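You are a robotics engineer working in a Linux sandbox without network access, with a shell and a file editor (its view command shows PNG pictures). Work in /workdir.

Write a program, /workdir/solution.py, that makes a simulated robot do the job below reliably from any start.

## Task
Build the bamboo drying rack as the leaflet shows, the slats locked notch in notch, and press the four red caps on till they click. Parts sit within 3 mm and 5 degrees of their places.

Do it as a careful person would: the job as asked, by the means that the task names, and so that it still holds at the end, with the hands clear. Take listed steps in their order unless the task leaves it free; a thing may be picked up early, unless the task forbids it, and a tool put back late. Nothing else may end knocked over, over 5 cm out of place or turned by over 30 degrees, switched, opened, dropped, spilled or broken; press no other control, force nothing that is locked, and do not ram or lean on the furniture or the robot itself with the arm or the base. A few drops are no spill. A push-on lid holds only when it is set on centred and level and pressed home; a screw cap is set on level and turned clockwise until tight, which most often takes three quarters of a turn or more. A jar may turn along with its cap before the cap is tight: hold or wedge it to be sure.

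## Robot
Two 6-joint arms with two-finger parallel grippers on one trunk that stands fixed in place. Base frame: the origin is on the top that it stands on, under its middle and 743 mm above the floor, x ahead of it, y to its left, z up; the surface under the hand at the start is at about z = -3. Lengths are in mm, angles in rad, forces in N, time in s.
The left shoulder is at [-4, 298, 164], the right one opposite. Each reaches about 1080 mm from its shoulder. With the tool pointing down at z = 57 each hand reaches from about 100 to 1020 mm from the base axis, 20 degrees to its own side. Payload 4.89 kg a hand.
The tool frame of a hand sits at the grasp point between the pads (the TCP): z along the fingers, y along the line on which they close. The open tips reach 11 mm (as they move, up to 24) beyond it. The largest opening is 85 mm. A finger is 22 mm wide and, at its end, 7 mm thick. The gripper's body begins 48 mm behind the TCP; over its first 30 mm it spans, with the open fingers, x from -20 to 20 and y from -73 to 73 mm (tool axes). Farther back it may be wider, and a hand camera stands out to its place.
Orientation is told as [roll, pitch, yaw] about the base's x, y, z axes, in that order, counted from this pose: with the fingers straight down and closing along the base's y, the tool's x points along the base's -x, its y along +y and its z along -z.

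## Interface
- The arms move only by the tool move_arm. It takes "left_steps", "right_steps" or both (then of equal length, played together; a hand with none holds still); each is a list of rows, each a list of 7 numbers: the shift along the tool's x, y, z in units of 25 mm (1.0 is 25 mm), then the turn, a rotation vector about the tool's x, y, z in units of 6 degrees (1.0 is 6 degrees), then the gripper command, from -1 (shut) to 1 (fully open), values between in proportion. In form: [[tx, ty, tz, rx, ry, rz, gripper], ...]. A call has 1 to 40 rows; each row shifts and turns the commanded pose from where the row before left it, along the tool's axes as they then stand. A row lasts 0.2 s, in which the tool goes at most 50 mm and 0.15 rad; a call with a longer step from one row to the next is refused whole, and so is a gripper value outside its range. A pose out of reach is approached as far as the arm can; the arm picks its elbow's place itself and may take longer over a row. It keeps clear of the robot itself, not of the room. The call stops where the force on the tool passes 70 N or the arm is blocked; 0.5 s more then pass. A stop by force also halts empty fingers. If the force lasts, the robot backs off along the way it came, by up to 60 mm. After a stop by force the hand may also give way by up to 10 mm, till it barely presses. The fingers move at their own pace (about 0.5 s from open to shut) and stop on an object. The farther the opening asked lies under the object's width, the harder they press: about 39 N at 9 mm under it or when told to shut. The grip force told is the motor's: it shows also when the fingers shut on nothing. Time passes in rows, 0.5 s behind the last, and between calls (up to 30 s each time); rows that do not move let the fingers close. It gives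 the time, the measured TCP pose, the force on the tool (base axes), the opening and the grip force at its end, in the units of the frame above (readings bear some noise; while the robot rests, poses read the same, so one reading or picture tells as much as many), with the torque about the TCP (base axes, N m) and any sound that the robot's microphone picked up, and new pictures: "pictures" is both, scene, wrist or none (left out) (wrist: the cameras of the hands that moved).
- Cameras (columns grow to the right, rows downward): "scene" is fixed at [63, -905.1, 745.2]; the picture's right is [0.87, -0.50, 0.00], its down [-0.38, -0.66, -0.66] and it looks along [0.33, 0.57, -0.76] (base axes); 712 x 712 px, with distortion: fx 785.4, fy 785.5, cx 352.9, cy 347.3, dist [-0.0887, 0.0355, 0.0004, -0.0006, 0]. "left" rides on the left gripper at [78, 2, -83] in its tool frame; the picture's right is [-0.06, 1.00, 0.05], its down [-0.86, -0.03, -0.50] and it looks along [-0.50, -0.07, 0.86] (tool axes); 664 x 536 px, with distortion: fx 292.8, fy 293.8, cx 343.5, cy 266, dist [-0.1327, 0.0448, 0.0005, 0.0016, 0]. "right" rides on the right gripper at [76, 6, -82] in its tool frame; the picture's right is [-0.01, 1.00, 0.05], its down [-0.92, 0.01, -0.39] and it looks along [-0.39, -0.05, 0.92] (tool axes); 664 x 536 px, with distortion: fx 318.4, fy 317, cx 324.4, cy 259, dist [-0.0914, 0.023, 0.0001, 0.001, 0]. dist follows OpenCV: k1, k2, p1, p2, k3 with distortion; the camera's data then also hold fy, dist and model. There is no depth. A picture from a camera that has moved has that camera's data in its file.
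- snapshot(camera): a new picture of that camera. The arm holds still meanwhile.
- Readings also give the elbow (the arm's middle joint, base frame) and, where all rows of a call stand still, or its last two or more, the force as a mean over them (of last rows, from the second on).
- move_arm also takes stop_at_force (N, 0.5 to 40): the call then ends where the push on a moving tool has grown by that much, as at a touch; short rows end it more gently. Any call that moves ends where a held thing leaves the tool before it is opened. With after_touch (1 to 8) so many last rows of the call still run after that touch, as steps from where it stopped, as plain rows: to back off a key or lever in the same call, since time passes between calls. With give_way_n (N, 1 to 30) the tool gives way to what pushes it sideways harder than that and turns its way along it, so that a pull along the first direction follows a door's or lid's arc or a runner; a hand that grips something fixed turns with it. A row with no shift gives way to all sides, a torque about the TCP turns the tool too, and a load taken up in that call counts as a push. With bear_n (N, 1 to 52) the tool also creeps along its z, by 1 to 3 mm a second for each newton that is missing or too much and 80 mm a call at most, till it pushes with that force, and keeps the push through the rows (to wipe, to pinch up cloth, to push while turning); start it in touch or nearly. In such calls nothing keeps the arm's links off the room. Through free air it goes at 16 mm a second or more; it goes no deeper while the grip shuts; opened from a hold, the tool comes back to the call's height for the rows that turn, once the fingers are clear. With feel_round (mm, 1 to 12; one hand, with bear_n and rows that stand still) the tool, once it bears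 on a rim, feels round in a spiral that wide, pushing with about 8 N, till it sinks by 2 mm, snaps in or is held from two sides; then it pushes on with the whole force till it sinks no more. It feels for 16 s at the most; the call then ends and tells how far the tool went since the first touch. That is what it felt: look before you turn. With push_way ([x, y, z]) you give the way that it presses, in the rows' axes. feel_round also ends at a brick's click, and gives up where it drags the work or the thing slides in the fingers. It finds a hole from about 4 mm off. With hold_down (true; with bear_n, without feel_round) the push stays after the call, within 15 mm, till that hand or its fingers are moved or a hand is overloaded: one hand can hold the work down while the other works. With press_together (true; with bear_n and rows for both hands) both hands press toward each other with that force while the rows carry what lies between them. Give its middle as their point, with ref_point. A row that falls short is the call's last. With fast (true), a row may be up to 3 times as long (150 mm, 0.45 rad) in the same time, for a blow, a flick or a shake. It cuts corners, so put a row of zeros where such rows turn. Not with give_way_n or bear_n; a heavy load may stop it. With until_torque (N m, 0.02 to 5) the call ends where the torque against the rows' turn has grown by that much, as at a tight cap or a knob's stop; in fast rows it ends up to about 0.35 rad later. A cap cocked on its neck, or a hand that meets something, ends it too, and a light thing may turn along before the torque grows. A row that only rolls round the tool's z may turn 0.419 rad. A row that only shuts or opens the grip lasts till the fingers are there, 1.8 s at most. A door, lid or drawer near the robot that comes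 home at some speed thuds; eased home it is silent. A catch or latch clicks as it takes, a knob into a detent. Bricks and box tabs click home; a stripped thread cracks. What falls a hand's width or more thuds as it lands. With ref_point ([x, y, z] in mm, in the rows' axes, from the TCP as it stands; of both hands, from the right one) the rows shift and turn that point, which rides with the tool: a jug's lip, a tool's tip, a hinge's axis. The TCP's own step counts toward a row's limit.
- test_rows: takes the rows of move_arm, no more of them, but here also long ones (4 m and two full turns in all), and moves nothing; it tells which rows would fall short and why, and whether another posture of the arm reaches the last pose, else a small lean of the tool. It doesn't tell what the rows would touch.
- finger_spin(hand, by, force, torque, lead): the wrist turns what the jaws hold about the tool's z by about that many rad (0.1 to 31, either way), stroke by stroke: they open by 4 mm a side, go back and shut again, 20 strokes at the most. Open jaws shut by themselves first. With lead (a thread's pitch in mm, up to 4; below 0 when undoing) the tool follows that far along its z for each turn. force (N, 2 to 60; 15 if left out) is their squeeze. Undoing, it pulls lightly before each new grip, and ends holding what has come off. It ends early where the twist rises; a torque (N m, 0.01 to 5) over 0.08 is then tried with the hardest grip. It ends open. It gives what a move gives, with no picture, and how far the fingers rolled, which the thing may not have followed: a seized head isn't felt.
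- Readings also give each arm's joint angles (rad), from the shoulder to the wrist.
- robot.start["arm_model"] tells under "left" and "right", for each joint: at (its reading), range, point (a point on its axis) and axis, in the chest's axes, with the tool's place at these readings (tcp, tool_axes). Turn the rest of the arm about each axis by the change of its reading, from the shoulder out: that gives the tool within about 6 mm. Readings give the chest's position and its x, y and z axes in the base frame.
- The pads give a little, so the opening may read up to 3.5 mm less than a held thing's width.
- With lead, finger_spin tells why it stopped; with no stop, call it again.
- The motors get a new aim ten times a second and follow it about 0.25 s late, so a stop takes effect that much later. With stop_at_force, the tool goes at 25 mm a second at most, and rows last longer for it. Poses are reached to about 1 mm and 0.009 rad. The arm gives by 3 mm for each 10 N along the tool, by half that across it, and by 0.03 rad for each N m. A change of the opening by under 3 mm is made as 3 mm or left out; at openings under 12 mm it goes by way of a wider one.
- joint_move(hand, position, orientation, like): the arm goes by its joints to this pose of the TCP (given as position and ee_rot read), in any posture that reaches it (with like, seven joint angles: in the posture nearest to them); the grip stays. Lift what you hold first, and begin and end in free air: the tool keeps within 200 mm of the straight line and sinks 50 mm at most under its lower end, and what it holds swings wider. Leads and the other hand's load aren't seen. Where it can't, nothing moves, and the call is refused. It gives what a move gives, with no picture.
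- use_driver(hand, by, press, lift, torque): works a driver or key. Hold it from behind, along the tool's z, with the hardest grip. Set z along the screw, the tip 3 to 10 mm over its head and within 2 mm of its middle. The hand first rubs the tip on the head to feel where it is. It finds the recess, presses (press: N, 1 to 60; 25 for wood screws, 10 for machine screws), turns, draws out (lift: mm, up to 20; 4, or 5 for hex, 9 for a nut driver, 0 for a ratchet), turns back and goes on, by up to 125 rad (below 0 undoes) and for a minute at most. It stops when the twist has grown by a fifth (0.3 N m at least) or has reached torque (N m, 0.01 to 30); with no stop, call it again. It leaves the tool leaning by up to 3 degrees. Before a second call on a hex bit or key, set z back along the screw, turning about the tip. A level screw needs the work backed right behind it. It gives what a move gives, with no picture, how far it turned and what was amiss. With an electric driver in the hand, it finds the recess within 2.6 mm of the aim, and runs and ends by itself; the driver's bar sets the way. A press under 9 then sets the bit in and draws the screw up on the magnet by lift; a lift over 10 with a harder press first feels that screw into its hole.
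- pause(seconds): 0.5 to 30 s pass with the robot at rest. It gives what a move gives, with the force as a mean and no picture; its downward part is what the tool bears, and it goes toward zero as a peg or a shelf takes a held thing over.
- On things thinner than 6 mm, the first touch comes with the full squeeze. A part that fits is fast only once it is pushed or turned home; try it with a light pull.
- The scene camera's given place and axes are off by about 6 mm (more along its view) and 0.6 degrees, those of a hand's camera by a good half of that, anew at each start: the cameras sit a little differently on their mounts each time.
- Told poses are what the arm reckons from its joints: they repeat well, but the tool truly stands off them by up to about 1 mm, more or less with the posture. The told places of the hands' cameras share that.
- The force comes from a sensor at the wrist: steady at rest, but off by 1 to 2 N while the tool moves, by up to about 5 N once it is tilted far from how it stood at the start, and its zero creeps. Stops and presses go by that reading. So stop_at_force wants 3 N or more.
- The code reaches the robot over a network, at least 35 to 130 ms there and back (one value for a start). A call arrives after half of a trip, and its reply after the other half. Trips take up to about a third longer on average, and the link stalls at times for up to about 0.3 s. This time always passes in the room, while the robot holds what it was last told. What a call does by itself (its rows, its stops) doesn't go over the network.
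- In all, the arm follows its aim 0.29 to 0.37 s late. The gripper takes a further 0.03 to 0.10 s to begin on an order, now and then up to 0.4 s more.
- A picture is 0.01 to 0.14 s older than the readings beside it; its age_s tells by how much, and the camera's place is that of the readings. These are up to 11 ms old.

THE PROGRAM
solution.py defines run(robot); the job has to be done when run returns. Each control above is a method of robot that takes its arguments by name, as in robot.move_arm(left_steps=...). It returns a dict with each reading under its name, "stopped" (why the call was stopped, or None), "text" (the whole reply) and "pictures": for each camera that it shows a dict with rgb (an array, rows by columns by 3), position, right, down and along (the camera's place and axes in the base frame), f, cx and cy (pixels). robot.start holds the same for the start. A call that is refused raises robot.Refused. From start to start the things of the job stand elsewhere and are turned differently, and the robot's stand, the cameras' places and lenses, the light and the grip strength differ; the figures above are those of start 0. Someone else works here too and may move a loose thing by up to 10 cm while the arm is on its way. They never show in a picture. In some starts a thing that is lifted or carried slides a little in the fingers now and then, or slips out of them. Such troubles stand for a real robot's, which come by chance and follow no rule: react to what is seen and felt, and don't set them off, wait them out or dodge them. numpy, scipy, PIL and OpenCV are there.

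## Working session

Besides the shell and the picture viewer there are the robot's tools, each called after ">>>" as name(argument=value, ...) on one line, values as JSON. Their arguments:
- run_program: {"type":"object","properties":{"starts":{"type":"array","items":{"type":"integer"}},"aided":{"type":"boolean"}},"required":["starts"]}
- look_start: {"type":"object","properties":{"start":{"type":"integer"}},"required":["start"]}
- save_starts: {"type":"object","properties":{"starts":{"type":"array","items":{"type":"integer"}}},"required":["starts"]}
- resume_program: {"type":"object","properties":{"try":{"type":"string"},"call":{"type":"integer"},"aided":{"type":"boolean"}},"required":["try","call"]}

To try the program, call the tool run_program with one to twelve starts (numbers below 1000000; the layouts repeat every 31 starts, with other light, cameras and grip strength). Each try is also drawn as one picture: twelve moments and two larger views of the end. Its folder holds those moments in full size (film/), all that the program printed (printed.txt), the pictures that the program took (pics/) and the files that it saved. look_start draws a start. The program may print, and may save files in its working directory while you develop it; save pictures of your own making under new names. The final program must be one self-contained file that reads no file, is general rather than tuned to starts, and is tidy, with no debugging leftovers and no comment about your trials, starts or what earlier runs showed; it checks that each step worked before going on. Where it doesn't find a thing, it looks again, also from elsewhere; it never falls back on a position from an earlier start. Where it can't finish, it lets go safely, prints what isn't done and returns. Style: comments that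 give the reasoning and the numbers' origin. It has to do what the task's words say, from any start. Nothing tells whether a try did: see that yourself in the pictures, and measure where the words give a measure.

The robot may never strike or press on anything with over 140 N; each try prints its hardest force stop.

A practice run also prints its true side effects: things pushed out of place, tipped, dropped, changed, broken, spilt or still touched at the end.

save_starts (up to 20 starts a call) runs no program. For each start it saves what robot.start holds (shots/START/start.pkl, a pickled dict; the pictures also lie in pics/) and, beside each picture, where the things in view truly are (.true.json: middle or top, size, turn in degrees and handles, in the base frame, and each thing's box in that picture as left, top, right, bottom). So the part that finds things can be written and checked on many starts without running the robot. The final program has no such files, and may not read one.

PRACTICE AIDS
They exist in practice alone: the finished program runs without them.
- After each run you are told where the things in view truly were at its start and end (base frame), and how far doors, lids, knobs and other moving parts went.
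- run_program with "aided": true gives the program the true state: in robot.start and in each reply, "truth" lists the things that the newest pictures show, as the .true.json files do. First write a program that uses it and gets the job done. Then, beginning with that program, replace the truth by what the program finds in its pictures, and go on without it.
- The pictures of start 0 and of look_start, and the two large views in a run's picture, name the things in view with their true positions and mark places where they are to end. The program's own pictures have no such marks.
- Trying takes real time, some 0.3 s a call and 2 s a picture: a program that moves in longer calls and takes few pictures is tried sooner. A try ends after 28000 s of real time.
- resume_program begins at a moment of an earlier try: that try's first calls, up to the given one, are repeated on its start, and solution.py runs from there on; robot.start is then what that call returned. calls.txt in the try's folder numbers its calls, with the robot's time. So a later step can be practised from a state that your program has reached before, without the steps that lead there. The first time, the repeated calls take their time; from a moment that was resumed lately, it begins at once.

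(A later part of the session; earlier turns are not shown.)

```bash
cd /workdir && ls -la . src dev && cat src/a_geometry.py
```

```text
.:
total 40
drwxr-xr-x  9 agent agent 4096 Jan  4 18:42 .
drwxr-xr-x 22 root  root  4096 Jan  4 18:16 ..
drwxr-xr-x  2 agent agent 4096 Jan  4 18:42 dev
drwxr-xr-x  2 agent agent 4096 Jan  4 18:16 pics
drwxr-xr-x 21 agent agent 4096 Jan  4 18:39 runs
drwxr-xr-x 34 agent agent 4096 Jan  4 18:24 shots
-rw-r--r--  1 agent agent 2630 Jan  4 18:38 solution.py
drwxr-xr-x  2 agent agent 4096 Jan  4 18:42 src
drwxr-xr-x  3 agent agent 4096 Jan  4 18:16 start0
drwxr-xr-x  2 agent agent 4096 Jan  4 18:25 v

dev:
total 136
drwxr-xr-x 2 agent agent  4096 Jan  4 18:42 .
drwxr-xr-x 9 agent agent  4096 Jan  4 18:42 ..
-rw-r--r-- 1 agent agent  1225 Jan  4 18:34 base.py
-rw-r--r-- 1 agent agent  2630 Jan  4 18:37 collect.py
-rw-r--r-- 1 agent agent  2362 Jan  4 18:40 colours.py
-rw-r--r-- 1 agent agent  1888 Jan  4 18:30 explore1.py
-rw-r--r-- 1 agent agent  1242 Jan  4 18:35 jt.py
-rw-r--r-- 1 agent agent  1466 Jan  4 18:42 lib.py
-rw-r--r-- 1 agent agent   706 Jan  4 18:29 mont.py
-rw-r--r-- 1 agent agent  1311 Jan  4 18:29 ortho.py
-rw-r--r-- 1 agent agent   738 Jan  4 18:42 t1.py
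-rw-r--r-- 1 agent agent  1519 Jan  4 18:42 t2.py
-rw-r--r-- 1 agent agent 84852 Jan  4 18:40 truth.pkl
-rw-r--r-- 1 agent agent  1108 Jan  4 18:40 truth.py

src:
total 32
drwxr-xr-x 2 agent agent  4096 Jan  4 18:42 .
drwxr-xr-x 9 agent agent  4096 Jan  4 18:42 ..
-rw-r--r-- 1 agent agent  7014 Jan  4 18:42 a_geometry.py
-rw-r--r-- 1 agent agent 16280 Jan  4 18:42 b_vision.py
import itertools

import cv2
import numpy as np
from scipy.spatial.transform import Rotation

# ------------------------------------------------------------------ poses
# A pose is a 4 x 4 matrix; lengths are in mm, angles in rad.

UP = np.array([0.0, 0.0, 1.0])


def shift(x=0.0, y=0.0, z=0.0):
    pose = np.eye(4)
    pose[:3, 3] = x, y, z
    return pose


def turn(x=0.0, y=0.0, z=0.0):
    pose = np.eye(4)
    pose[:3, :3] = cv2.Rodrigues(np.array([x, y, z], float))[0]
    return pose


def inverse(pose):
    return np.linalg.inv(pose)


def apply(pose, points):
    return np.asarray(points, float) @ pose[:3, :3].T + pose[:3, 3]


def rotvec(pose):
    return Rotation.from_matrix(pose[:3, :3]).as_rotvec()


def heading(pose):
    return np.arctan2(pose[1, 0], pose[0, 0])


def wrap(angle):
    return (angle + np.pi) % (2 * np.pi) - np.pi


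def norm(vectors):
    return np.linalg.norm(vectors, axis=-1)


def flat(x, y, z, yaw):
    return shift(x, y, z) @ turn(z=yaw)


def corners(low, high):
    return np.array(list(itertools.product(*zip(low, high))), float)


DOWN = np.diag([-1.0, 1.0, -1.0, 1.0])  # the tool's axes at roll = pitch = yaw = 0


def tip_reach(opening):
    """How far the finger tips stand beyond the TCP: they swing on an arc, 11 mm open, 24 shut."""
    return np.interp(opening, [0, 15, 30, 45, 60, 75, 85], [23.8, 23.8, 23.0, 21.4, 18.6, 14.6, 11])


# ------------------------------------------------------------------ the kit
# Sizes are those of a kit whose frame is 280 x 220 mm, measured on close pictures of the
# parts. A kit differs from it by one common factor, which the program measures.
# A part's origin is the middle of its underside; its x runs along its length.

SIZE = {"frame": (280, 220, 56), "long": (269, 12, 16), "short": (209, 12, 16),
        "rail": (280, 20, 12), "cap": (18, 18, 16)}
LONG_SEATS = (-60, -20, 20, 60)  # y of the pockets in the frame's short sides
SHORT_SEATS = (-75, -25, 25, 75)  # x of the pockets in its long sides
PEG_X, PEG_Y = 125, 100
SEAT_Z = {"long": 10, "short": 14, "rail": 30, "cap": 42}  # a seated part's underside
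MOUTH_Z = {"long": 26, "short": 30, "rail": 56, "cap": 56}  # where it first meets its seat
NOTCH = 7.0  # half the width of a notch or pocket, to the middle of its chamfer


def teeth(half_length, notches):
    """The stretches of a bar that are left between its notches."""
    cuts = [-half_length] + [n + side * NOTCH for n in notches for side in (-1, 1)] + [half_length]
    return list(zip(cuts[::2], cuts[1::2]))


def boxes_of(kind):
    """A part as a union of boxes, each a lower and an upper corner."""
    if kind == "frame":
        half = [[(-140, 90, 0), (140, 110, 14)], [(-140, 105, 0), (140, 110, 30)],
                [(120, -90, 0), (140, 90, 10)], [(135, -90, 0), (140, 90, 26)]]
        half += [[(a, 90, 0), (b, 105, 30)] for a, b in teeth(140, SHORT_SEATS)]
        half += [[(120, a, 0), (135, b, 26)] for a, b in teeth(90, LONG_SEATS)]
        half = np.array(half, float)
        return np.sort(np.concatenate([half, half * [-1, -1, 1]]), axis=1)
    x, y, z = np.array(SIZE[kind]) / [2, 2, 1]
    if kind == "long":
        return np.array([[(-x, -y, 0), (x, y, 10)]]
                        + [[(a, -y, 10), (b, y, z)] for a, b in teeth(x, SHORT_SEATS)])
    if kind == "short":
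        return np.array([[(-x, -y, 6), (x, y, z)]]
                        + [[(a, -y, 0), (b, y, 6)] for a, b in teeth(x, LONG_SEATS)])
    return np.array([[(-x, -y, 0), (x, y, z)]])


def within(boxes, points):
    return ((points[:, None] > boxes[:, 0]) & (points[:, None] < boxes[:, 1])).all(2).any(1)


def ring(radius, z, count=24):
    angles = np.arange(count) * 2 * np.pi / count
    return np.c_[radius * np.cos(angles), radius * np.sin(angles), np.full(count, z)]


def edges_of(kind):
    """Points on the part's convex edges, each with the normals of the two faces that meet there."""
    boxes, axes, found = boxes_of(kind), np.eye(3), []
    for index, box in enumerate(boxes):
        for along, i, j in itertools.product(range(3), (0, 1), (0, 1)):
            u, v = (along + 1) % 3, (along + 2) % 3
            first, second = axes[u] * (2 * i - 1), axes[v] * (2 * j - 1)
            low, high = box[:, along]
            points = np.zeros((int(np.sqrt(high - low) * 1.3 + (high - low) / 12), 3))
            points[:, along] = np.linspace(low + 2.05, high - 2.05, len(points))
            points[:, u], points[:, v] = box[i, u], box[j, v]
            bare = ~within(boxes[:index], points - 0.1 * (first + second))
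            for probe in (first - second, second - first, first + second):
                bare &= ~within(boxes, points + 0.1 * probe)
            found += [(point, first, second) for point in points[bare]]
    if kind == "rail":
        for x, spoke in itertools.product((-PEG_X, PEG_X), ring(1, 0, 12)):
            found.append((spoke * HOLE_RADIUS + [x, 0, SIZE[kind][2]], UP, -spoke))
    return np.array(found).transpose(1, 0, 2)


HOLE_RADIUS = 4.5
BOXES = {kind: boxes_of(kind) for kind in SIZE}
EDGES = {kind: edges_of(kind) for kind in SIZE}
CAP_SKIN = np.concatenate([ring(9, 0), ring(9, 13.5), ring(7, 16)])  # a drum with a bevelled top


class Body:
    """A part of the kit, or the frame, at a pose."""

    def __init__(self, kind, pose, scale):
        self.kind, self.pose, self.scale = kind, pose, scale
        self.match = 0.0  # the share of its edges in view that the last fit found
        self.spread = np.full(6, np.inf)  # that fit's uncertainty, in the body's own axes

    @property
    def size(self):
        return np.array(SIZE[self.kind]) * self.scale

    @property
    def middle(self):
        return apply(self.pose, [0, 0, self.size[2] / 2])

    @property
    def ends(self):
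        length, _, height = self.size
        return apply(self.pose, [[-length / 2, 0, height / 2], [length / 2, 0, height / 2]])

    def at(self, pose):
        return Body(self.kind, pose, self.scale)

    def place(self, points):
        return apply(self.pose, np.asarray(points) * self.scale)

    def hulls(self):
        if self.kind == "cap":
            return [self.place(CAP_SKIN)]
        hulls = [corners(*box) for box in BOXES[self.kind]]
        if self.kind == "frame":
            hulls += [corners((x - 4, y - 4, 30), (x + 4, y + 4, 56))
                      for x in (-PEG_X, PEG_X) for y in (-PEG_Y, PEG_Y)]
        return [self.place(hull) for hull in hulls]

    def hides(self, eye, points):
        """Which points this body hides from the eye (the slab test of rays against boxes)."""
        local = inverse(self.pose)
        eye, points = apply(local, eye) / self.scale, apply(local, points) / self.scale
        boxes = BOXES[self.kind] + np.array([[0.15], [-0.15]])  # so that no edge hides itself
        reach = (boxes - eye)[None] / (points - eye + 1e-9)[:, None, None]
        enter, leave = reach.min(2).max(2), reach.max(2).min(2)
        return ((enter < leave) & (enter < 1) & (leave > 0)).any(1)
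```

```bash
cd /workdir && cat src/b_vision.py
```

```text
# ------------------------------------------------------------------ pictures

def ramp(values, zero, one):
    return np.clip((values - zero) / (one - zero), 0, 1)


def hand_hulls(opening):
    """The gripper as convex pieces in the tool's frame: per side a pad, a finger and its links."""
    y, z = opening / 2, tip_reach(opening)
    side = [corners((-11, y, z - 38), (11, y + 7.5, z)),
            np.r_[corners((-8, y + 3, z - 18), (8, y + 13, z - 17)),
                  corners((-14, y + 1, z - 52), (14, y + 16, z - 36))],
            np.r_[corners((-19.5, y + 1, z - 52), (19.5, y + 15, z - 38)),
                  corners((-19.5, 6, -70), (19.5, 22, -56))],
            np.r_[corners((-14, y + 8, z - 52), (14, y + 18, z - 38)),
                  corners((-14, 20, -75), (14, 45 + y * 0.66, z - 58))]]
    return side + [hull * [1, -1, 1] for hull in side] + [corners((-24, -45, -70), (24, 45, -48))]


class Picture:
    """A hand camera's picture, freed of lens distortion, with its colours told from the table's."""

    BORDER = 50  # px added all round, to keep what the undistortion pushes outward

    def __init__(self, data, hand, tool, opening, mount_error):
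        self.hand, self.tool = hand, tool
        self.told = np.eye(4)
        self.told[:3] = np.c_[data["right"], data["down"], data["along"], data["position"]]
        self.told[:3, :3] = Rotation.from_matrix(self.told[:3, :3]).as_matrix()
        self.pose = self.told @ mount_error
        self.focal = np.array([data["f"], data.get("fy", data["f"])])
        self.centre = np.array([data["cx"], data["cy"]]) + self.BORDER
        lens, pinhole = np.diag([*self.focal, 1]), np.diag([*self.focal, 1])
        lens[:2, 2], pinhole[:2, 2] = self.centre - self.BORDER, self.centre
        raw = np.asarray(data["rgb"], np.float32)
        rows, columns = raw.shape[:2]
        u, v = cv2.initUndistortRectifyMap(
            lens, np.array(data.get("dist", np.zeros(5)), float), None, pinhole,
            (columns + 2 * self.BORDER, rows + 2 * self.BORDER), cv2.CV_32FC1)
        self.rgb = cv2.remap(raw, u, v, cv2.INTER_CUBIC, borderMode=cv2.BORDER_REPLICATE).clip(0, 255)
        self.clear = (u > 2) & (u < columns - 3) & (v > 2) & (v < rows - 3)
        self.clear &= ~self.cover([apply(tool, hull) for hull in hand_hulls(opening)], 3)

        # Logarithms of channel ratios stay the same in light and shade. The grey table fills most
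        # of any picture, so their commonest value is the table's and stands for "no colour".
        soft = cv2.GaussianBlur(self.rgb, (0, 0), 0.8)
        red, green, blue = np.log(soft + 8).transpose(2, 0, 1)
        chroma = np.dstack([red - green, (red + green) / 2 - blue])
        sample = chroma[self.clear][::11]
        grey = np.median(sample, axis=0)
        for radius in (0.2, 0.12, 0.08, 0.06, 0.06):
            gap = norm(sample - grey)
            grey = sample[gap <= max(radius, gap.min())].mean(0)
        self.redness, self.yellowness = (chroma - grey).transpose(2, 0, 1)
        self.glare = soft[..., :2].min(2) > 235  # pale slats in full light lose their colour
        # Brightness and two colour differences, for finding edges.
        self.channels = self.rgb @ np.float32([[0.3, 1.5, 0.6], [0.6, -1.5, 0.6], [0.1, 0, -1.2]])

    @property
    def eye(self):
        return self.pose[:3, 3]

    def project(self, points):
        local = (points - self.eye) @ self.pose[:3, :3]
        return local[..., :2] / np.maximum(local[..., 2:], 5) * self.focal + self.centre

    def cover(self, hulls, margin=0):
        """The pixels that these convex pieces cover."""
        mask = np.zeros(self.rgb.shape[:2], np.uint8)
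        for hull in hulls:
            cv2.fillConvexPoly(mask, cv2.convexHull(self.project(hull).round().astype(np.int32)), 1)
        return cv2.dilate(mask, np.ones((2 * margin + 1,) * 2, np.uint8)) > 0

    def likeness(self, kind):
        """0 to 1 for each pixel: has it this kind's colour? The limits lie in the gaps between the
        kinds' rednesses: green -0.2 to -0.05, bare bamboo 0 to 0.2, rails 0.25 to 0.5, caps over 0.55."""
        red, yellow = self.redness, self.yellowness
        if kind == "cap":
            return ramp(red, 0.42, 0.6)
        if kind == "rail":
            return ramp(red - 0.2 * np.maximum(yellow, 0), 0.07, 0.17) * ramp(red, 0.7, 0.55)
        if kind == "short":
            return ramp(yellow, 0.15, 0.35) * ramp(red, 0.01, -0.05)
        bamboo = ramp(yellow, 0.08, 0.22) * ramp(red, -0.06, -0.01) * ramp(red, 0.32, 0.22)
        return np.maximum(bamboo, self.glare) if kind == "long" else bamboo

    @staticmethod
    def sample(image, pixels):
        pixels = np.float32(pixels)
        return cv2.remap(np.float32(image), pixels[..., 0], pixels[..., 1], cv2.INTER_LINEAR)


# ------------------------------------------------------------------ fitting a body to its edges

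def outline(body, picture, others):
    """The body's edge points in view, their outward normals in the picture, and which of them
    stand against the background (the rest have more of the body behind them)."""
    if body.kind == "cap":
        skin = body.place(CAP_SKIN)
        skin = skin[cv2.convexHull(np.float32(picture.project(skin)), returnPoints=False)[:, 0]]
        steps = np.roll(skin, -1, axis=0) - skin
        points = np.concatenate([skin + share * steps for share in (0.25, 0.75)])
        along, outward = np.tile(steps / norm(steps)[:, None], (2, 1)), points - body.middle
        outward /= norm(outward)[:, None]
        against = np.ones(len(points), bool)
    else:
        points, first, second = EDGES[body.kind]
        points, first, second = body.place(points), *(n @ body.pose[:3, :3].T for n in (first, second))
        sight = picture.eye - points
        facing = np.array([(normal * sight).sum(1) > 0 for normal in (first, second)])
        keep = facing.any(0)
        keep[keep] = ~body.hides(picture.eye, points[keep])
        points, along, outward = points[keep], np.cross(first, second)[keep], (first + second)[keep]
        behind = points + outward + (points - picture.eye) * 3
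        against = ~facing.all(0)[keep] & ~body.hides(picture.eye, behind + outward * 3)
    pixels = picture.project(points)
    normals = (picture.project(points + 0.1 * along) - pixels)[:, ::-1] * [1, -1]
    stretch = norm(normals) * 10 * norm(points - picture.eye) / picture.focal[0]
    normals /= norm(normals)[:, None] + 1e-12
    normals *= np.where(((picture.project(points + 0.1 * outward) - pixels) * normals).sum(1) < 0, -1, 1)[:, None]
    flanks = pixels[:, None] + normals[:, None] * np.array([[-2.5], [2.5]])
    keep = stretch > 0.3  # an edge seen end on has no direction
    if len(points):
        keep &= picture.sample(picture.clear, flanks).min(1) > 0.99
    for other in others:
        keep &= ~other.hides(picture.eye, points) & ~other.hides(picture.eye, points + 1.5 * outward)
    return points[keep], normals[keep], against[keep]


def find_edges(picture, pixels, normals, reach, likeness=None):
    """How far along its normal each edge truly lies (px), and whether one was found there.

    With a likeness map it is the place where the body's colour ends, which is coarse but can't be
    mistaken; without, it is the nearest sharp step in brightness or colour, to a tenth of a pixel."""
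    offsets = np.arange(-reach - 3, reach + 3.25, 0.5)
    line = pixels[:, None] + normals[:, None] * offsets[:, None]
    sideways = (normals[:, ::-1] * [1, -1])[:, None]
    image = picture.channels if likeness is None else likeness
    profile = sum(picture.sample(image, line + k * sideways) for k in (-2, -1, 0, 1, 2)) / 5
    if likeness is None:
        step = norm(profile[:, 7:-5] - profile[:, 5:-7] + 0.5 * (profile[:, 8:-4] - profile[:, 4:-8]))
        step /= profile[..., 0].mean(1, keepdims=True) + 25
        least = 0.06  # about three times the grain
    else:
        sums = np.cumsum(profile, axis=1)
        step = (sums[:, 5:-7] + sums[:, 6:-6] - sums[:, :-12] - sums[:, 11:-1]) / 5
        least = 0.25
    offsets = offsets[6:-6]
    step = step * (picture.sample(picture.clear, line[:, 6:-6]) > 0.99)
    peaks = (step[:, 1:-1] >= step[:, :-2]) & (step[:, 1:-1] > step[:, 2:])
    best = (step[:, 1:-1] * peaks / (1 + (offsets[1:-1] / reach) ** 2)).argmax(1) + 1
    rows = np.arange(len(best))
    before, here, after = (step[rows, best + k] for k in (-1, 0, 1))
    between = np.clip(0.5 * (after - before) / np.maximum(2 * here - before - after, 1e-6), -1, 1)
    return offsets[best] + 0.5 * between, peaks[rows, best - 1] & (here > least)


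def edge_equations(body, picture, others, reach, by_colour):
    """Edge points, the px that each moves per mm of its shift, the px it should move, and if found."""
    points, normals, against = outline(body, picture, others)
    if by_colour:
        points, normals = points[against], normals[against]
    if not len(points):
        return points, points, np.zeros(0), np.zeros(0, bool)
    pixels = picture.project(points)
    slopes = np.stack([((picture.project(points + 0.01 * axis) - pixels) * normals).sum(1) * 100
                       for axis in np.eye(3)], axis=1)
    likeness = picture.likeness(body.kind) if by_colour else None
    return points, slopes, *find_edges(picture, pixels, normals, reach, likeness)


def twist_slopes(pose, points, slopes):
    """The px that the points move per shift along, and turn about, the axes of a pose."""
    return np.c_[slopes @ pose[:3, :3], np.cross(points - pose[:3, 3], slopes) @ pose[:3, :3]]


def twist(six):
    return shift(*six[:3]) @ turn(*six[3:6])


def untwist(pose):
    return np.r_[pose[:3, 3], rotvec(pose)]


EDGE_NOISE = 1.0  # px; well over one point's scatter, since points along an edge err together


def solve(slopes, misses, found, reach, so_far, slack):
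    """One robust least-squares step, with each unknown tied to its first value by its slack."""
    step = np.zeros(len(slack))
    for width in reach * np.array([2, 1, 0.5, 0.3, 0.2, 0.2]):
        weights = found / (1 + ((misses - slopes @ step) / width) ** 2) ** 2 / EDGE_NOISE ** 2
        normal = slopes.T @ (slopes * weights[:, None]) + np.diag(slack ** -2.0)
        step = np.linalg.solve(normal, slopes.T @ (weights * misses) - so_far / slack ** 2)
    return step, np.sqrt(np.diag(np.linalg.inv(normal)))


def fit(body, pictures, slack, others=(), reach=8, scale_slack=1e-6):
    """The body moved onto its edges in the pictures, searching from `reach` px down to 2."""
    first, body, slack = body, body.at(body.pose), np.r_[slack, scale_slack]
    rounds = [(r, True) for r in (40, 24, 16, 8, 8, 4) if r <= reach] + [(3, False), (2, False), (2, False)]
    for reach, by_colour in rounds:
        equations = [edge_equations(body, picture, others, reach, by_colour) for picture in pictures]
        points, slopes, misses, found = (np.concatenate(column) for column in zip(*equations))
        growth = ((points - body.pose[:3, 3]) * slopes).sum(1) / body.scale
        slopes = np.c_[twist_slopes(body.pose, points, slopes), growth]
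        so_far = np.r_[untwist(inverse(first.pose) @ body.pose), body.scale - first.scale]
        trust = 0.3 if by_colour else 1.0  # colour edges are the coarser ones
        step, spread = solve(slopes, misses, found * trust, reach, so_far, slack)
        body.pose, body.scale = body.pose @ twist(step), body.scale + step[6]
    hits = found & (abs(misses - slopes @ step) < 1.0)
    body.match, body.spread = hits.sum() / max(len(hits), 20), spread[:6]
    return body


def calibrate(frame, pictures, mount_errors):
    """Fit the frame's pose and size, and the cameras' true places on the hands, to several views.

    The slacks are the robot's stated errors: a camera is told about 3 mm and 0.35 degrees off, and
    the arm reckons its own pose up to 1 mm off, differently in each posture."""
    hands, first = sorted({picture.hand for picture in pictures}), frame
    frame, postures = frame.at(frame.pose), np.zeros((len(pictures), 6))
    mounts = np.array([untwist(mount_errors[hand]) for hand in hands])
    slack = np.r_[30, 30, 10, 0.001, 0.001, 0.2, 0.05, [3, 3, 3, 0.007, 0.007, 0.007] * len(hands),
                  [0.4, 0.4, 0.4, 0.001, 0.001, 0.001] * len(pictures)]
    for reach, by_colour in ((8, True), (6, True), (3, False), (2, False), (2, False)):
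        blocks = []
        for index, picture in enumerate(pictures):
            points, slopes, misses, found = edge_equations(frame, picture, (), reach, by_colour)
            block = np.zeros((len(points), len(slack)))
            block[:, :6] = twist_slopes(frame.pose, points, slopes)
            block[:, 6] = ((points - frame.pose[:3, 3]) * slopes).sum(1) / frame.scale
            for column in (7 + 6 * hands.index(picture.hand), 7 + 6 * (len(hands) + index)):
                block[:, column:column + 6] = -twist_slopes(picture.pose, points, slopes)
            blocks.append((block, misses, found))
        slopes, misses, found = (np.concatenate(column) for column in zip(*blocks))
        so_far = np.r_[untwist(inverse(first.pose) @ frame.pose), frame.scale - first.scale,
                       mounts.ravel(), postures.ravel()]
        step, spread = solve(slopes, misses, found, reach, so_far, slack)
        frame.pose, frame.scale = frame.pose @ twist(step), frame.scale + step[6]
        mounts += step[7:].reshape(-1, 6)[:len(hands)]
        postures += step[7:].reshape(-1, 6)[len(hands):]
        for picture, posture in zip(pictures, postures):
            picture.pose = picture.told @ twist(mounts[hands.index(picture.hand)] + posture)
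    frame.match = np.mean(found & (abs(misses - slopes @ step) < 1.0))
    frame.spread = spread[:6]
    frame.postures = postures  #DEV
    return frame, {hand: twist(mount) for hand, mount in zip(hands, mounts)}


# ------------------------------------------------------------------ finding bodies

CELL = 2.0  # mm; the grid of the top-down maps


def top_down(picture, image, centre, radius, z, yaw=0.0):
    """The image as seen from straight above on the plane z; index [i, j] runs along the turned x, y."""
    steps = np.arange(-int(radius / CELL), int(radius / CELL) + 1) * CELL
    plane = inverse(picture.pose) @ flat(*centre, z, yaw) @ shift(steps[0], steps[0])
    camera = np.diag([*picture.focal, 1])
    camera[:2, 2] = picture.centre
    homography = camera @ (plane[:3, [1, 0, 3]] * [CELL, CELL, 1])
    return cv2.warpPerspective(image, homography, (len(steps),) * 2,
                               flags=cv2.INTER_LINEAR | cv2.WARP_INVERSE_MAP), steps


def patch_sum(view, length, width):
    """The sum of a top-down map over a rectangle round each cell, and the rectangle's cell count."""
    cells = [int(round((side / CELL - 1) / 2)) * 2 + 1 for side in (width, length)]
    return cv2.boxFilter(view, -1, cells, normalize=False, borderType=cv2.BORDER_CONSTANT), np.prod(cells)


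def band_mean(view, outer, inner):
    """The mean of a top-down map between two rectangles round each cell."""
    (a, many), (b, few) = patch_sum(view, *outer), patch_sum(view, *inner)
    return (a - b) / (many - few)


def votes(picture, kind, known=()):
    """+1 where the picture shows this kind's colour, -1 where it doesn't, 0 where it can't tell."""
    open_view = picture.clear & ~picture.cover([hull for body in known for hull in body.hulls()], 1)
    return np.float32((2 * picture.likeness(kind) - 1) * open_view)


def find_frame(picture, table, scales):
    """The likeliest place of the frame: a ring of bamboo colour with none just outside it."""
    image, best = votes(picture, "frame"), (-np.inf, None)
    for yaw in np.radians(np.arange(0, 180, 3)):
        view, steps = top_down(picture, image, picture.eye[:2], 420, table + 25, yaw)
        for scale in scales:
            outer = np.array(SIZE["frame"][:2]) * scale
            score = band_mean(view, outer, outer - 40 * scale) - 0.5 * band_mean(view, outer + 24, outer + 4)
            i, j = np.unravel_index(score.argmax(), score.shape)
            if score[i, j] > best[0]:
                pose = flat(*picture.eye[:2], table, yaw) @ shift(steps[i], steps[j])
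                best = score[i, j], Body("frame", pose, scale)
    return best
```

```bash
cd /workdir && cat dev/lib.py dev/truth.py dev/t1.py dev/t2.py dev/collect.py dev/base.py
```

```text
import glob,pickle,sys,time
sys.path.insert(0,'/workdir/dev')
for f in sorted(glob.glob('/workdir/src/[a-z]_*.py')): exec(compile(open(f).read(),f,'exec'))
import truth as TR
from mont import mont
np.set_printoptions(precision=2,suppress=True,linewidth=200)
def toolpose(r,h):
    T=np.eye(4);T[:3,:3]=Rotation.from_euler('xyz',r[h+'_ee_rot']).as_matrix();T[:3,3]=r[h+'_position'];return T@DOWN
def loadpics(d):
    return [Picture(c,h,toolpose(r,h),r[h+'_gripper_width'],np.eye(4)) for r in pickle.load(open(d+'/log.pkl','rb'))[1:] if 't' in r for h,c in r.get('pictures',{}).items() if h!='scene']
def draw(p,bodies,z=2,others=(),crop=None,mask=True):
    im=(255*(p.rgb/255)**0.8)
    if mask: im[~p.clear]=im[~p.clear]*0.8+[0,0,50]
    im=cv2.resize(im.clip(0,255).astype('uint8'),None,fx=z,fy=z,interpolation=cv2.INTER_CUBIC)
    for b in bodies:
        pts,n,ag=outline(b,p,[o for o in others if o is not b])
        if not len(pts): continue
        px=p.project(pts);m,f=find_edges(p,px,n,2)
        for q,a,ok in zip(px,ag,f&(abs(m)<1)):
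            cv2.circle(im,tuple(int(round(((c+.5)*z-.5)*16)) for c in q),14,((0,255,255) if a else (0,0,255)) if ok else (255,0,0),-1,cv2.LINE_AA,4)
    if crop: im=im[crop[1]*z:crop[3]*z,crop[0]*z:crop[2]*z]
    return np.ascontiguousarray(im)
def show(ims,cols=2,scale=1): mont(ims,'/workdir/v/m.png',cols,scale)
COL=sorted(glob.glob('/workdir/runs/00[67]_*'))
def sn(d): return int(d.rstrip('/').split('start')[1])
import json,pickle,glob,numpy as np,os
def build():
    TT={}
    for s in range(31):
        T=[]
        def add(t):
            if 'centre' in t and not any(u['name']==t['name'] and np.linalg.norm(np.subtract(u['centre'],t['centre']))<5 for u in T): T.append(t)
        for c in('scene','left','right'):
            for t in json.load(open(f'/workdir/shots/{s}/pics/000_{c}.true.json'))['things']: add(t)
        for d in glob.glob('/workdir/runs/00[67]_*'):
            if int(d.split('start')[1])%31==s:
                for r in pickle.load(open(d+'/log.pkl','rb')):
                    for t in r['truth']: add(t)
        TT[s]=T
    pickle.dump(TT,open('/workdir/dev/truth.pkl','wb'))
if not os.path.exists('/workdir/dev/truth.pkl'): build()
TT=pickle.load(open('/workdir/dev/truth.pkl','rb'))
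K={'rack frame':'frame','long slat':'long','short slat':'short','top rail':'rail','peg cap':'cap','leaflet':'leaflet'}
def truth(s,kind): return [t for t in TT[s%31] if K.get(t['name'])==kind]
def scale(s): return truth(s,'frame')[0]['size'][0]/280
def table(s): return truth(s,'frame')[0]['foot_top_z'][0]
from lib import *
out={}
for d in COL:
    P=loadpics(d);t0=time.time();s=sn(d);tr=TR.truth(s,'frame')[0]
    sc,fr=max((find_frame(p,-5,(.93,.97,1.01,1.05,1.09)) for p in P[1:3]),key=lambda x:x[0]);t1=time.time()
    f2,me=calibrate(fr,P[1:],{'left':np.eye(4),'right':np.eye(4)})
    print(s,'%.2f'%sc,'t %.1f %.1f'%(t1-t0,time.time()-t1),fr.pose[:2,3]-tr['centre'][:2],'|',f2.pose[:3,3]-[*tr['centre'][:2],TR.table(s)],'%.1f'%((f2.scale-TR.scale(s))*280),'m%.2f'%f2.match,*[(untwist(m)*[1,1,1,1e3,1e3,1e3]).round(1) for m in me.values()],(f2.postures.std(0)*[1,1,1,1e3,1e3,1e3]).round(1))
    out[d]=(f2.pose,f2.scale,me,[p.pose for p in P])
pickle.dump(out,open('/tmp/cal.pkl','wb'))
show([draw(P[4],[f2],2),draw(P[9],[f2],2)],2,0.65)
from lib import *
from collections import defaultdict
C=pickle.load(open('/tmp/cal.pkl','rb'))
G=defaultdict(list);ims=[]
def acc(b,p,others=()):
    pts,sl,m,f=edge_equations(b,p,others,3,False)
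    if not len(pts):return
    loc=apply(inverse(b.pose),pts)/b.scale;sl=sl@b.pose[:3,:3]*b.scale
    E=EDGES[b.kind];idx=norm(loc[:,None]-E[0]).argmin(1)
    for q,s_,mm,ok,i in zip(loc,sl,m,f,idx):
        if not ok: continue
        sg=np.sign(q);sg[2]=1;al=abs(np.cross(E[1][i],E[2][i]))
        if b.kind=='rail' and i>=len(E[0])-24:
            G[('rail','hole')].append([s_[0]*sg[0],s_@-E[2][i],0,mm]);continue
        key=tuple('-' if a>.5 else float(abs(round(v,1))) for v,a in zip(q,al))
        G[(b.kind,key)].append([*(s_*sg*(1-al)),mm])
for d in COL:
    P=loadpics(d);s=sn(d);pose,sc,me,pp=C[d]
    for p,q in zip(P,pp):p.pose=q
    fr=Body('frame',pose,sc);V=[P[i] for i in(3,4,5,7,8,9)]
    for p in V:acc(fr,p)
    B=[Body(k,flat(*t['centre'][:2],pose[2,3],np.radians(t['yaw'])),sc) for k in('long','short','rail') for t in TR.truth(s,k)]
    for b in B:
        if norm(b.pose[:2,3]-pose[:2,3])>280:continue
        oth=[o for o in B+[fr] if o is not b]
        b=fit(b,V,[3,3,.3,.001,.001,.03],oth,3)
        for p in V:acc(b,p,oth)
for k,v in sorted(G.items(),key=lambda kv:str(kv[0])):
    v=np.array(v)
    if len(v)<150:continue
    st,sp=solve(v[:,:3],v[:,3],np.ones(len(v)),3,np.zeros(3),np.ones(3)*3)
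    print(k,len(v),st,'sd',np.where(sp>2.9,0,sp),'mad %.2f'%np.median(abs(v[:,3]-v[:,:3]@st)))
import numpy as np, pickle, time
from scipy.spatial.transform import Rotation as Ro
R0=np.diag([-1.,1,-1])
def rot(r,p,y): return Ro.from_euler('xyz',[r,p,y]).as_matrix()@R0
class B:
    def __init__(s,robot):
        s.r=robot; s.last=robot.start; s.g={'left':1,'right':1}; s.log=[]; s.cmd={h:s.pose(h) for h in s.g}
    def pose(s,h):
        return np.array(s.last[h+'_position'],float), rot(*s.last[h+'_ee_rot'])
    def rows(s,h,p,R,step=40):
        p0,Ra=s.cmd[h]; s.cmd[h]=(p,R); rv=Ro.from_matrix(Ra.T@R).as_rotvec()
        n=int(max(1,np.ceil(np.linalg.norm(p-p0)/step),np.ceil(np.linalg.norm(rv)/0.14)))
        out=[];Rc=Ra
        for i in range(n):
            out.append([*(Rc.T@(p-p0)/n/25),*(rv/n/np.radians(6)),s.g[h]]); Rc=Rc@Ro.from_rotvec(rv/n).as_matrix()
        return [[float(x) for x in r] for r in out]
    def go(s,h,p,R,**k):
        p=np.array(p,float)
        s.last=s.r.move_arm(**{h+'_steps':s.rows(h,p,R)+[[0,0,0,0,0,0,s.g[h]]]*(3 if k else 0)},**k)
        q,Q=s.pose(h)
        if s.last['stopped'] or np.linalg.norm(q-p)>3: print(h,'to',p.round(1),'err',(q-p).round(2),Ro.from_matrix(Q@R.T).as_rotvec().round(4),s.last['stopped'],s.last['t'],s.last[h+'_force'],s.last[h+'_gripper_width'])
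        s.last['cmd']=dict(s.cmd); s.log.append(s.last)
        return s.last

def home(b,h):
    sg=1 if h=='left' else -1
    base=np.array([60,420.*sg]);p,R=b.cmd[h];d=p[:2]-base;th=np.arctan2(d[1],d[0])
    b.go(h,[p[0],p[1],350],R)
    if sg*th>0.2:
        for t in np.linspace(th,0,6): b.go(h,[*(base+210*np.array([np.cos(t),np.sin(t)])),350],R)
    b.go(h,[300,380*sg,350],rot(0,0,0))
def view(b,h,xy,height,yaw,tilt):
    c=b.r.start['pictures'][h];p0=np.array(b.r.start[h+'_position']);Rs=rot(*b.r.start[h+'_ee_rot'])
    cp=Rs.T@(c['position']-p0);al=Rs.T@c['along']
    pitch=np.arctan2(-al[0],al[2])-np.radians(tilt)
    R=Ro.from_euler('z',yaw,degrees=True).as_matrix()@rot(0,pitch,0)
    b.go(h,np.array([*xy,height])-R@cp,R,pictures='wrist')
def run(robot):
    b=B(robot);h='right'
    home(b,'left');home(b,'right')
    view(b,h,(360,-300),430,-90,30)
    view(b,h,(360,-180),430,-90,13)
    view(b,h,(360,80),430,-90,13)
    T=robot.start['truth']+b.last['truth']
    c=np.array([t for t in T if t['name']=='rack frame'][0]['centre'])[:2]
    view(b,h,c+[20,20],300,-90,12)
    view(b,h,c+[-10,0],280,0,12)
    view(b,h,c+[20,-60],260,90,25)
    b.go(h,[300,-380,350],rot(0,0,0));h='left'
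    view(b,h,(360,260),430,90,13)
    view(b,h,c+[20,-20],300,90,12)
    view(b,h,c+[-10,0],280,0,12)
    view(b,h,c+[20,60],260,-90,25)
    pickle.dump([robot.start]+b.log,open('log.pkl','wb'))
import numpy as np, pickle, time
from scipy.spatial.transform import Rotation as Ro
R0=np.diag([-1.,1,-1])
def rot(r,p,y): return Ro.from_euler('xyz',[r,p,y]).as_matrix()@R0
class B:
    def __init__(s,robot):
        s.r=robot; s.last=robot.start; s.g={'left':1,'right':1}; s.log=[]; s.cmd={h:s.pose(h) for h in s.g}
    def pose(s,h):
        return np.array(s.last[h+'_position'],float), rot(*s.last[h+'_ee_rot'])
    def rows(s,h,p,R,step=40):
        p0,Ra=s.cmd[h]; s.cmd[h]=(p,R); rv=Ro.from_matrix(Ra.T@R).as_rotvec()
        n=int(max(1,np.ceil(np.linalg.norm(p-p0)/step),np.ceil(np.linalg.norm(rv)/0.14)))
        out=[];Rc=Ra
        for i in range(n):
            out.append([*(Rc.T@(p-p0)/n/25),*(rv/n/np.radians(6)),s.g[h]]); Rc=Rc@Ro.from_rotvec(rv/n).as_matrix()
        return [[float(x) for x in r] for r in out]
    def go(s,h,p,R,**k):
        p=np.array(p,float)
        s.last=s.r.move_arm(**{h+'_steps':s.rows(h,p,R)},**k)
        q,Q=s.pose(h)
        if k: print(h,'to',p.round(1),'err',(q-p).round(2),Ro.from_matrix(Q@R.T).as_rotvec().round(4),s.last['stopped'],s.last['t'],s.last[h+'_force'],s.last[h+'_gripper_width'])
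        s.last['cmd']=dict(s.cmd); s.log.append(s.last)
        return s.last
```

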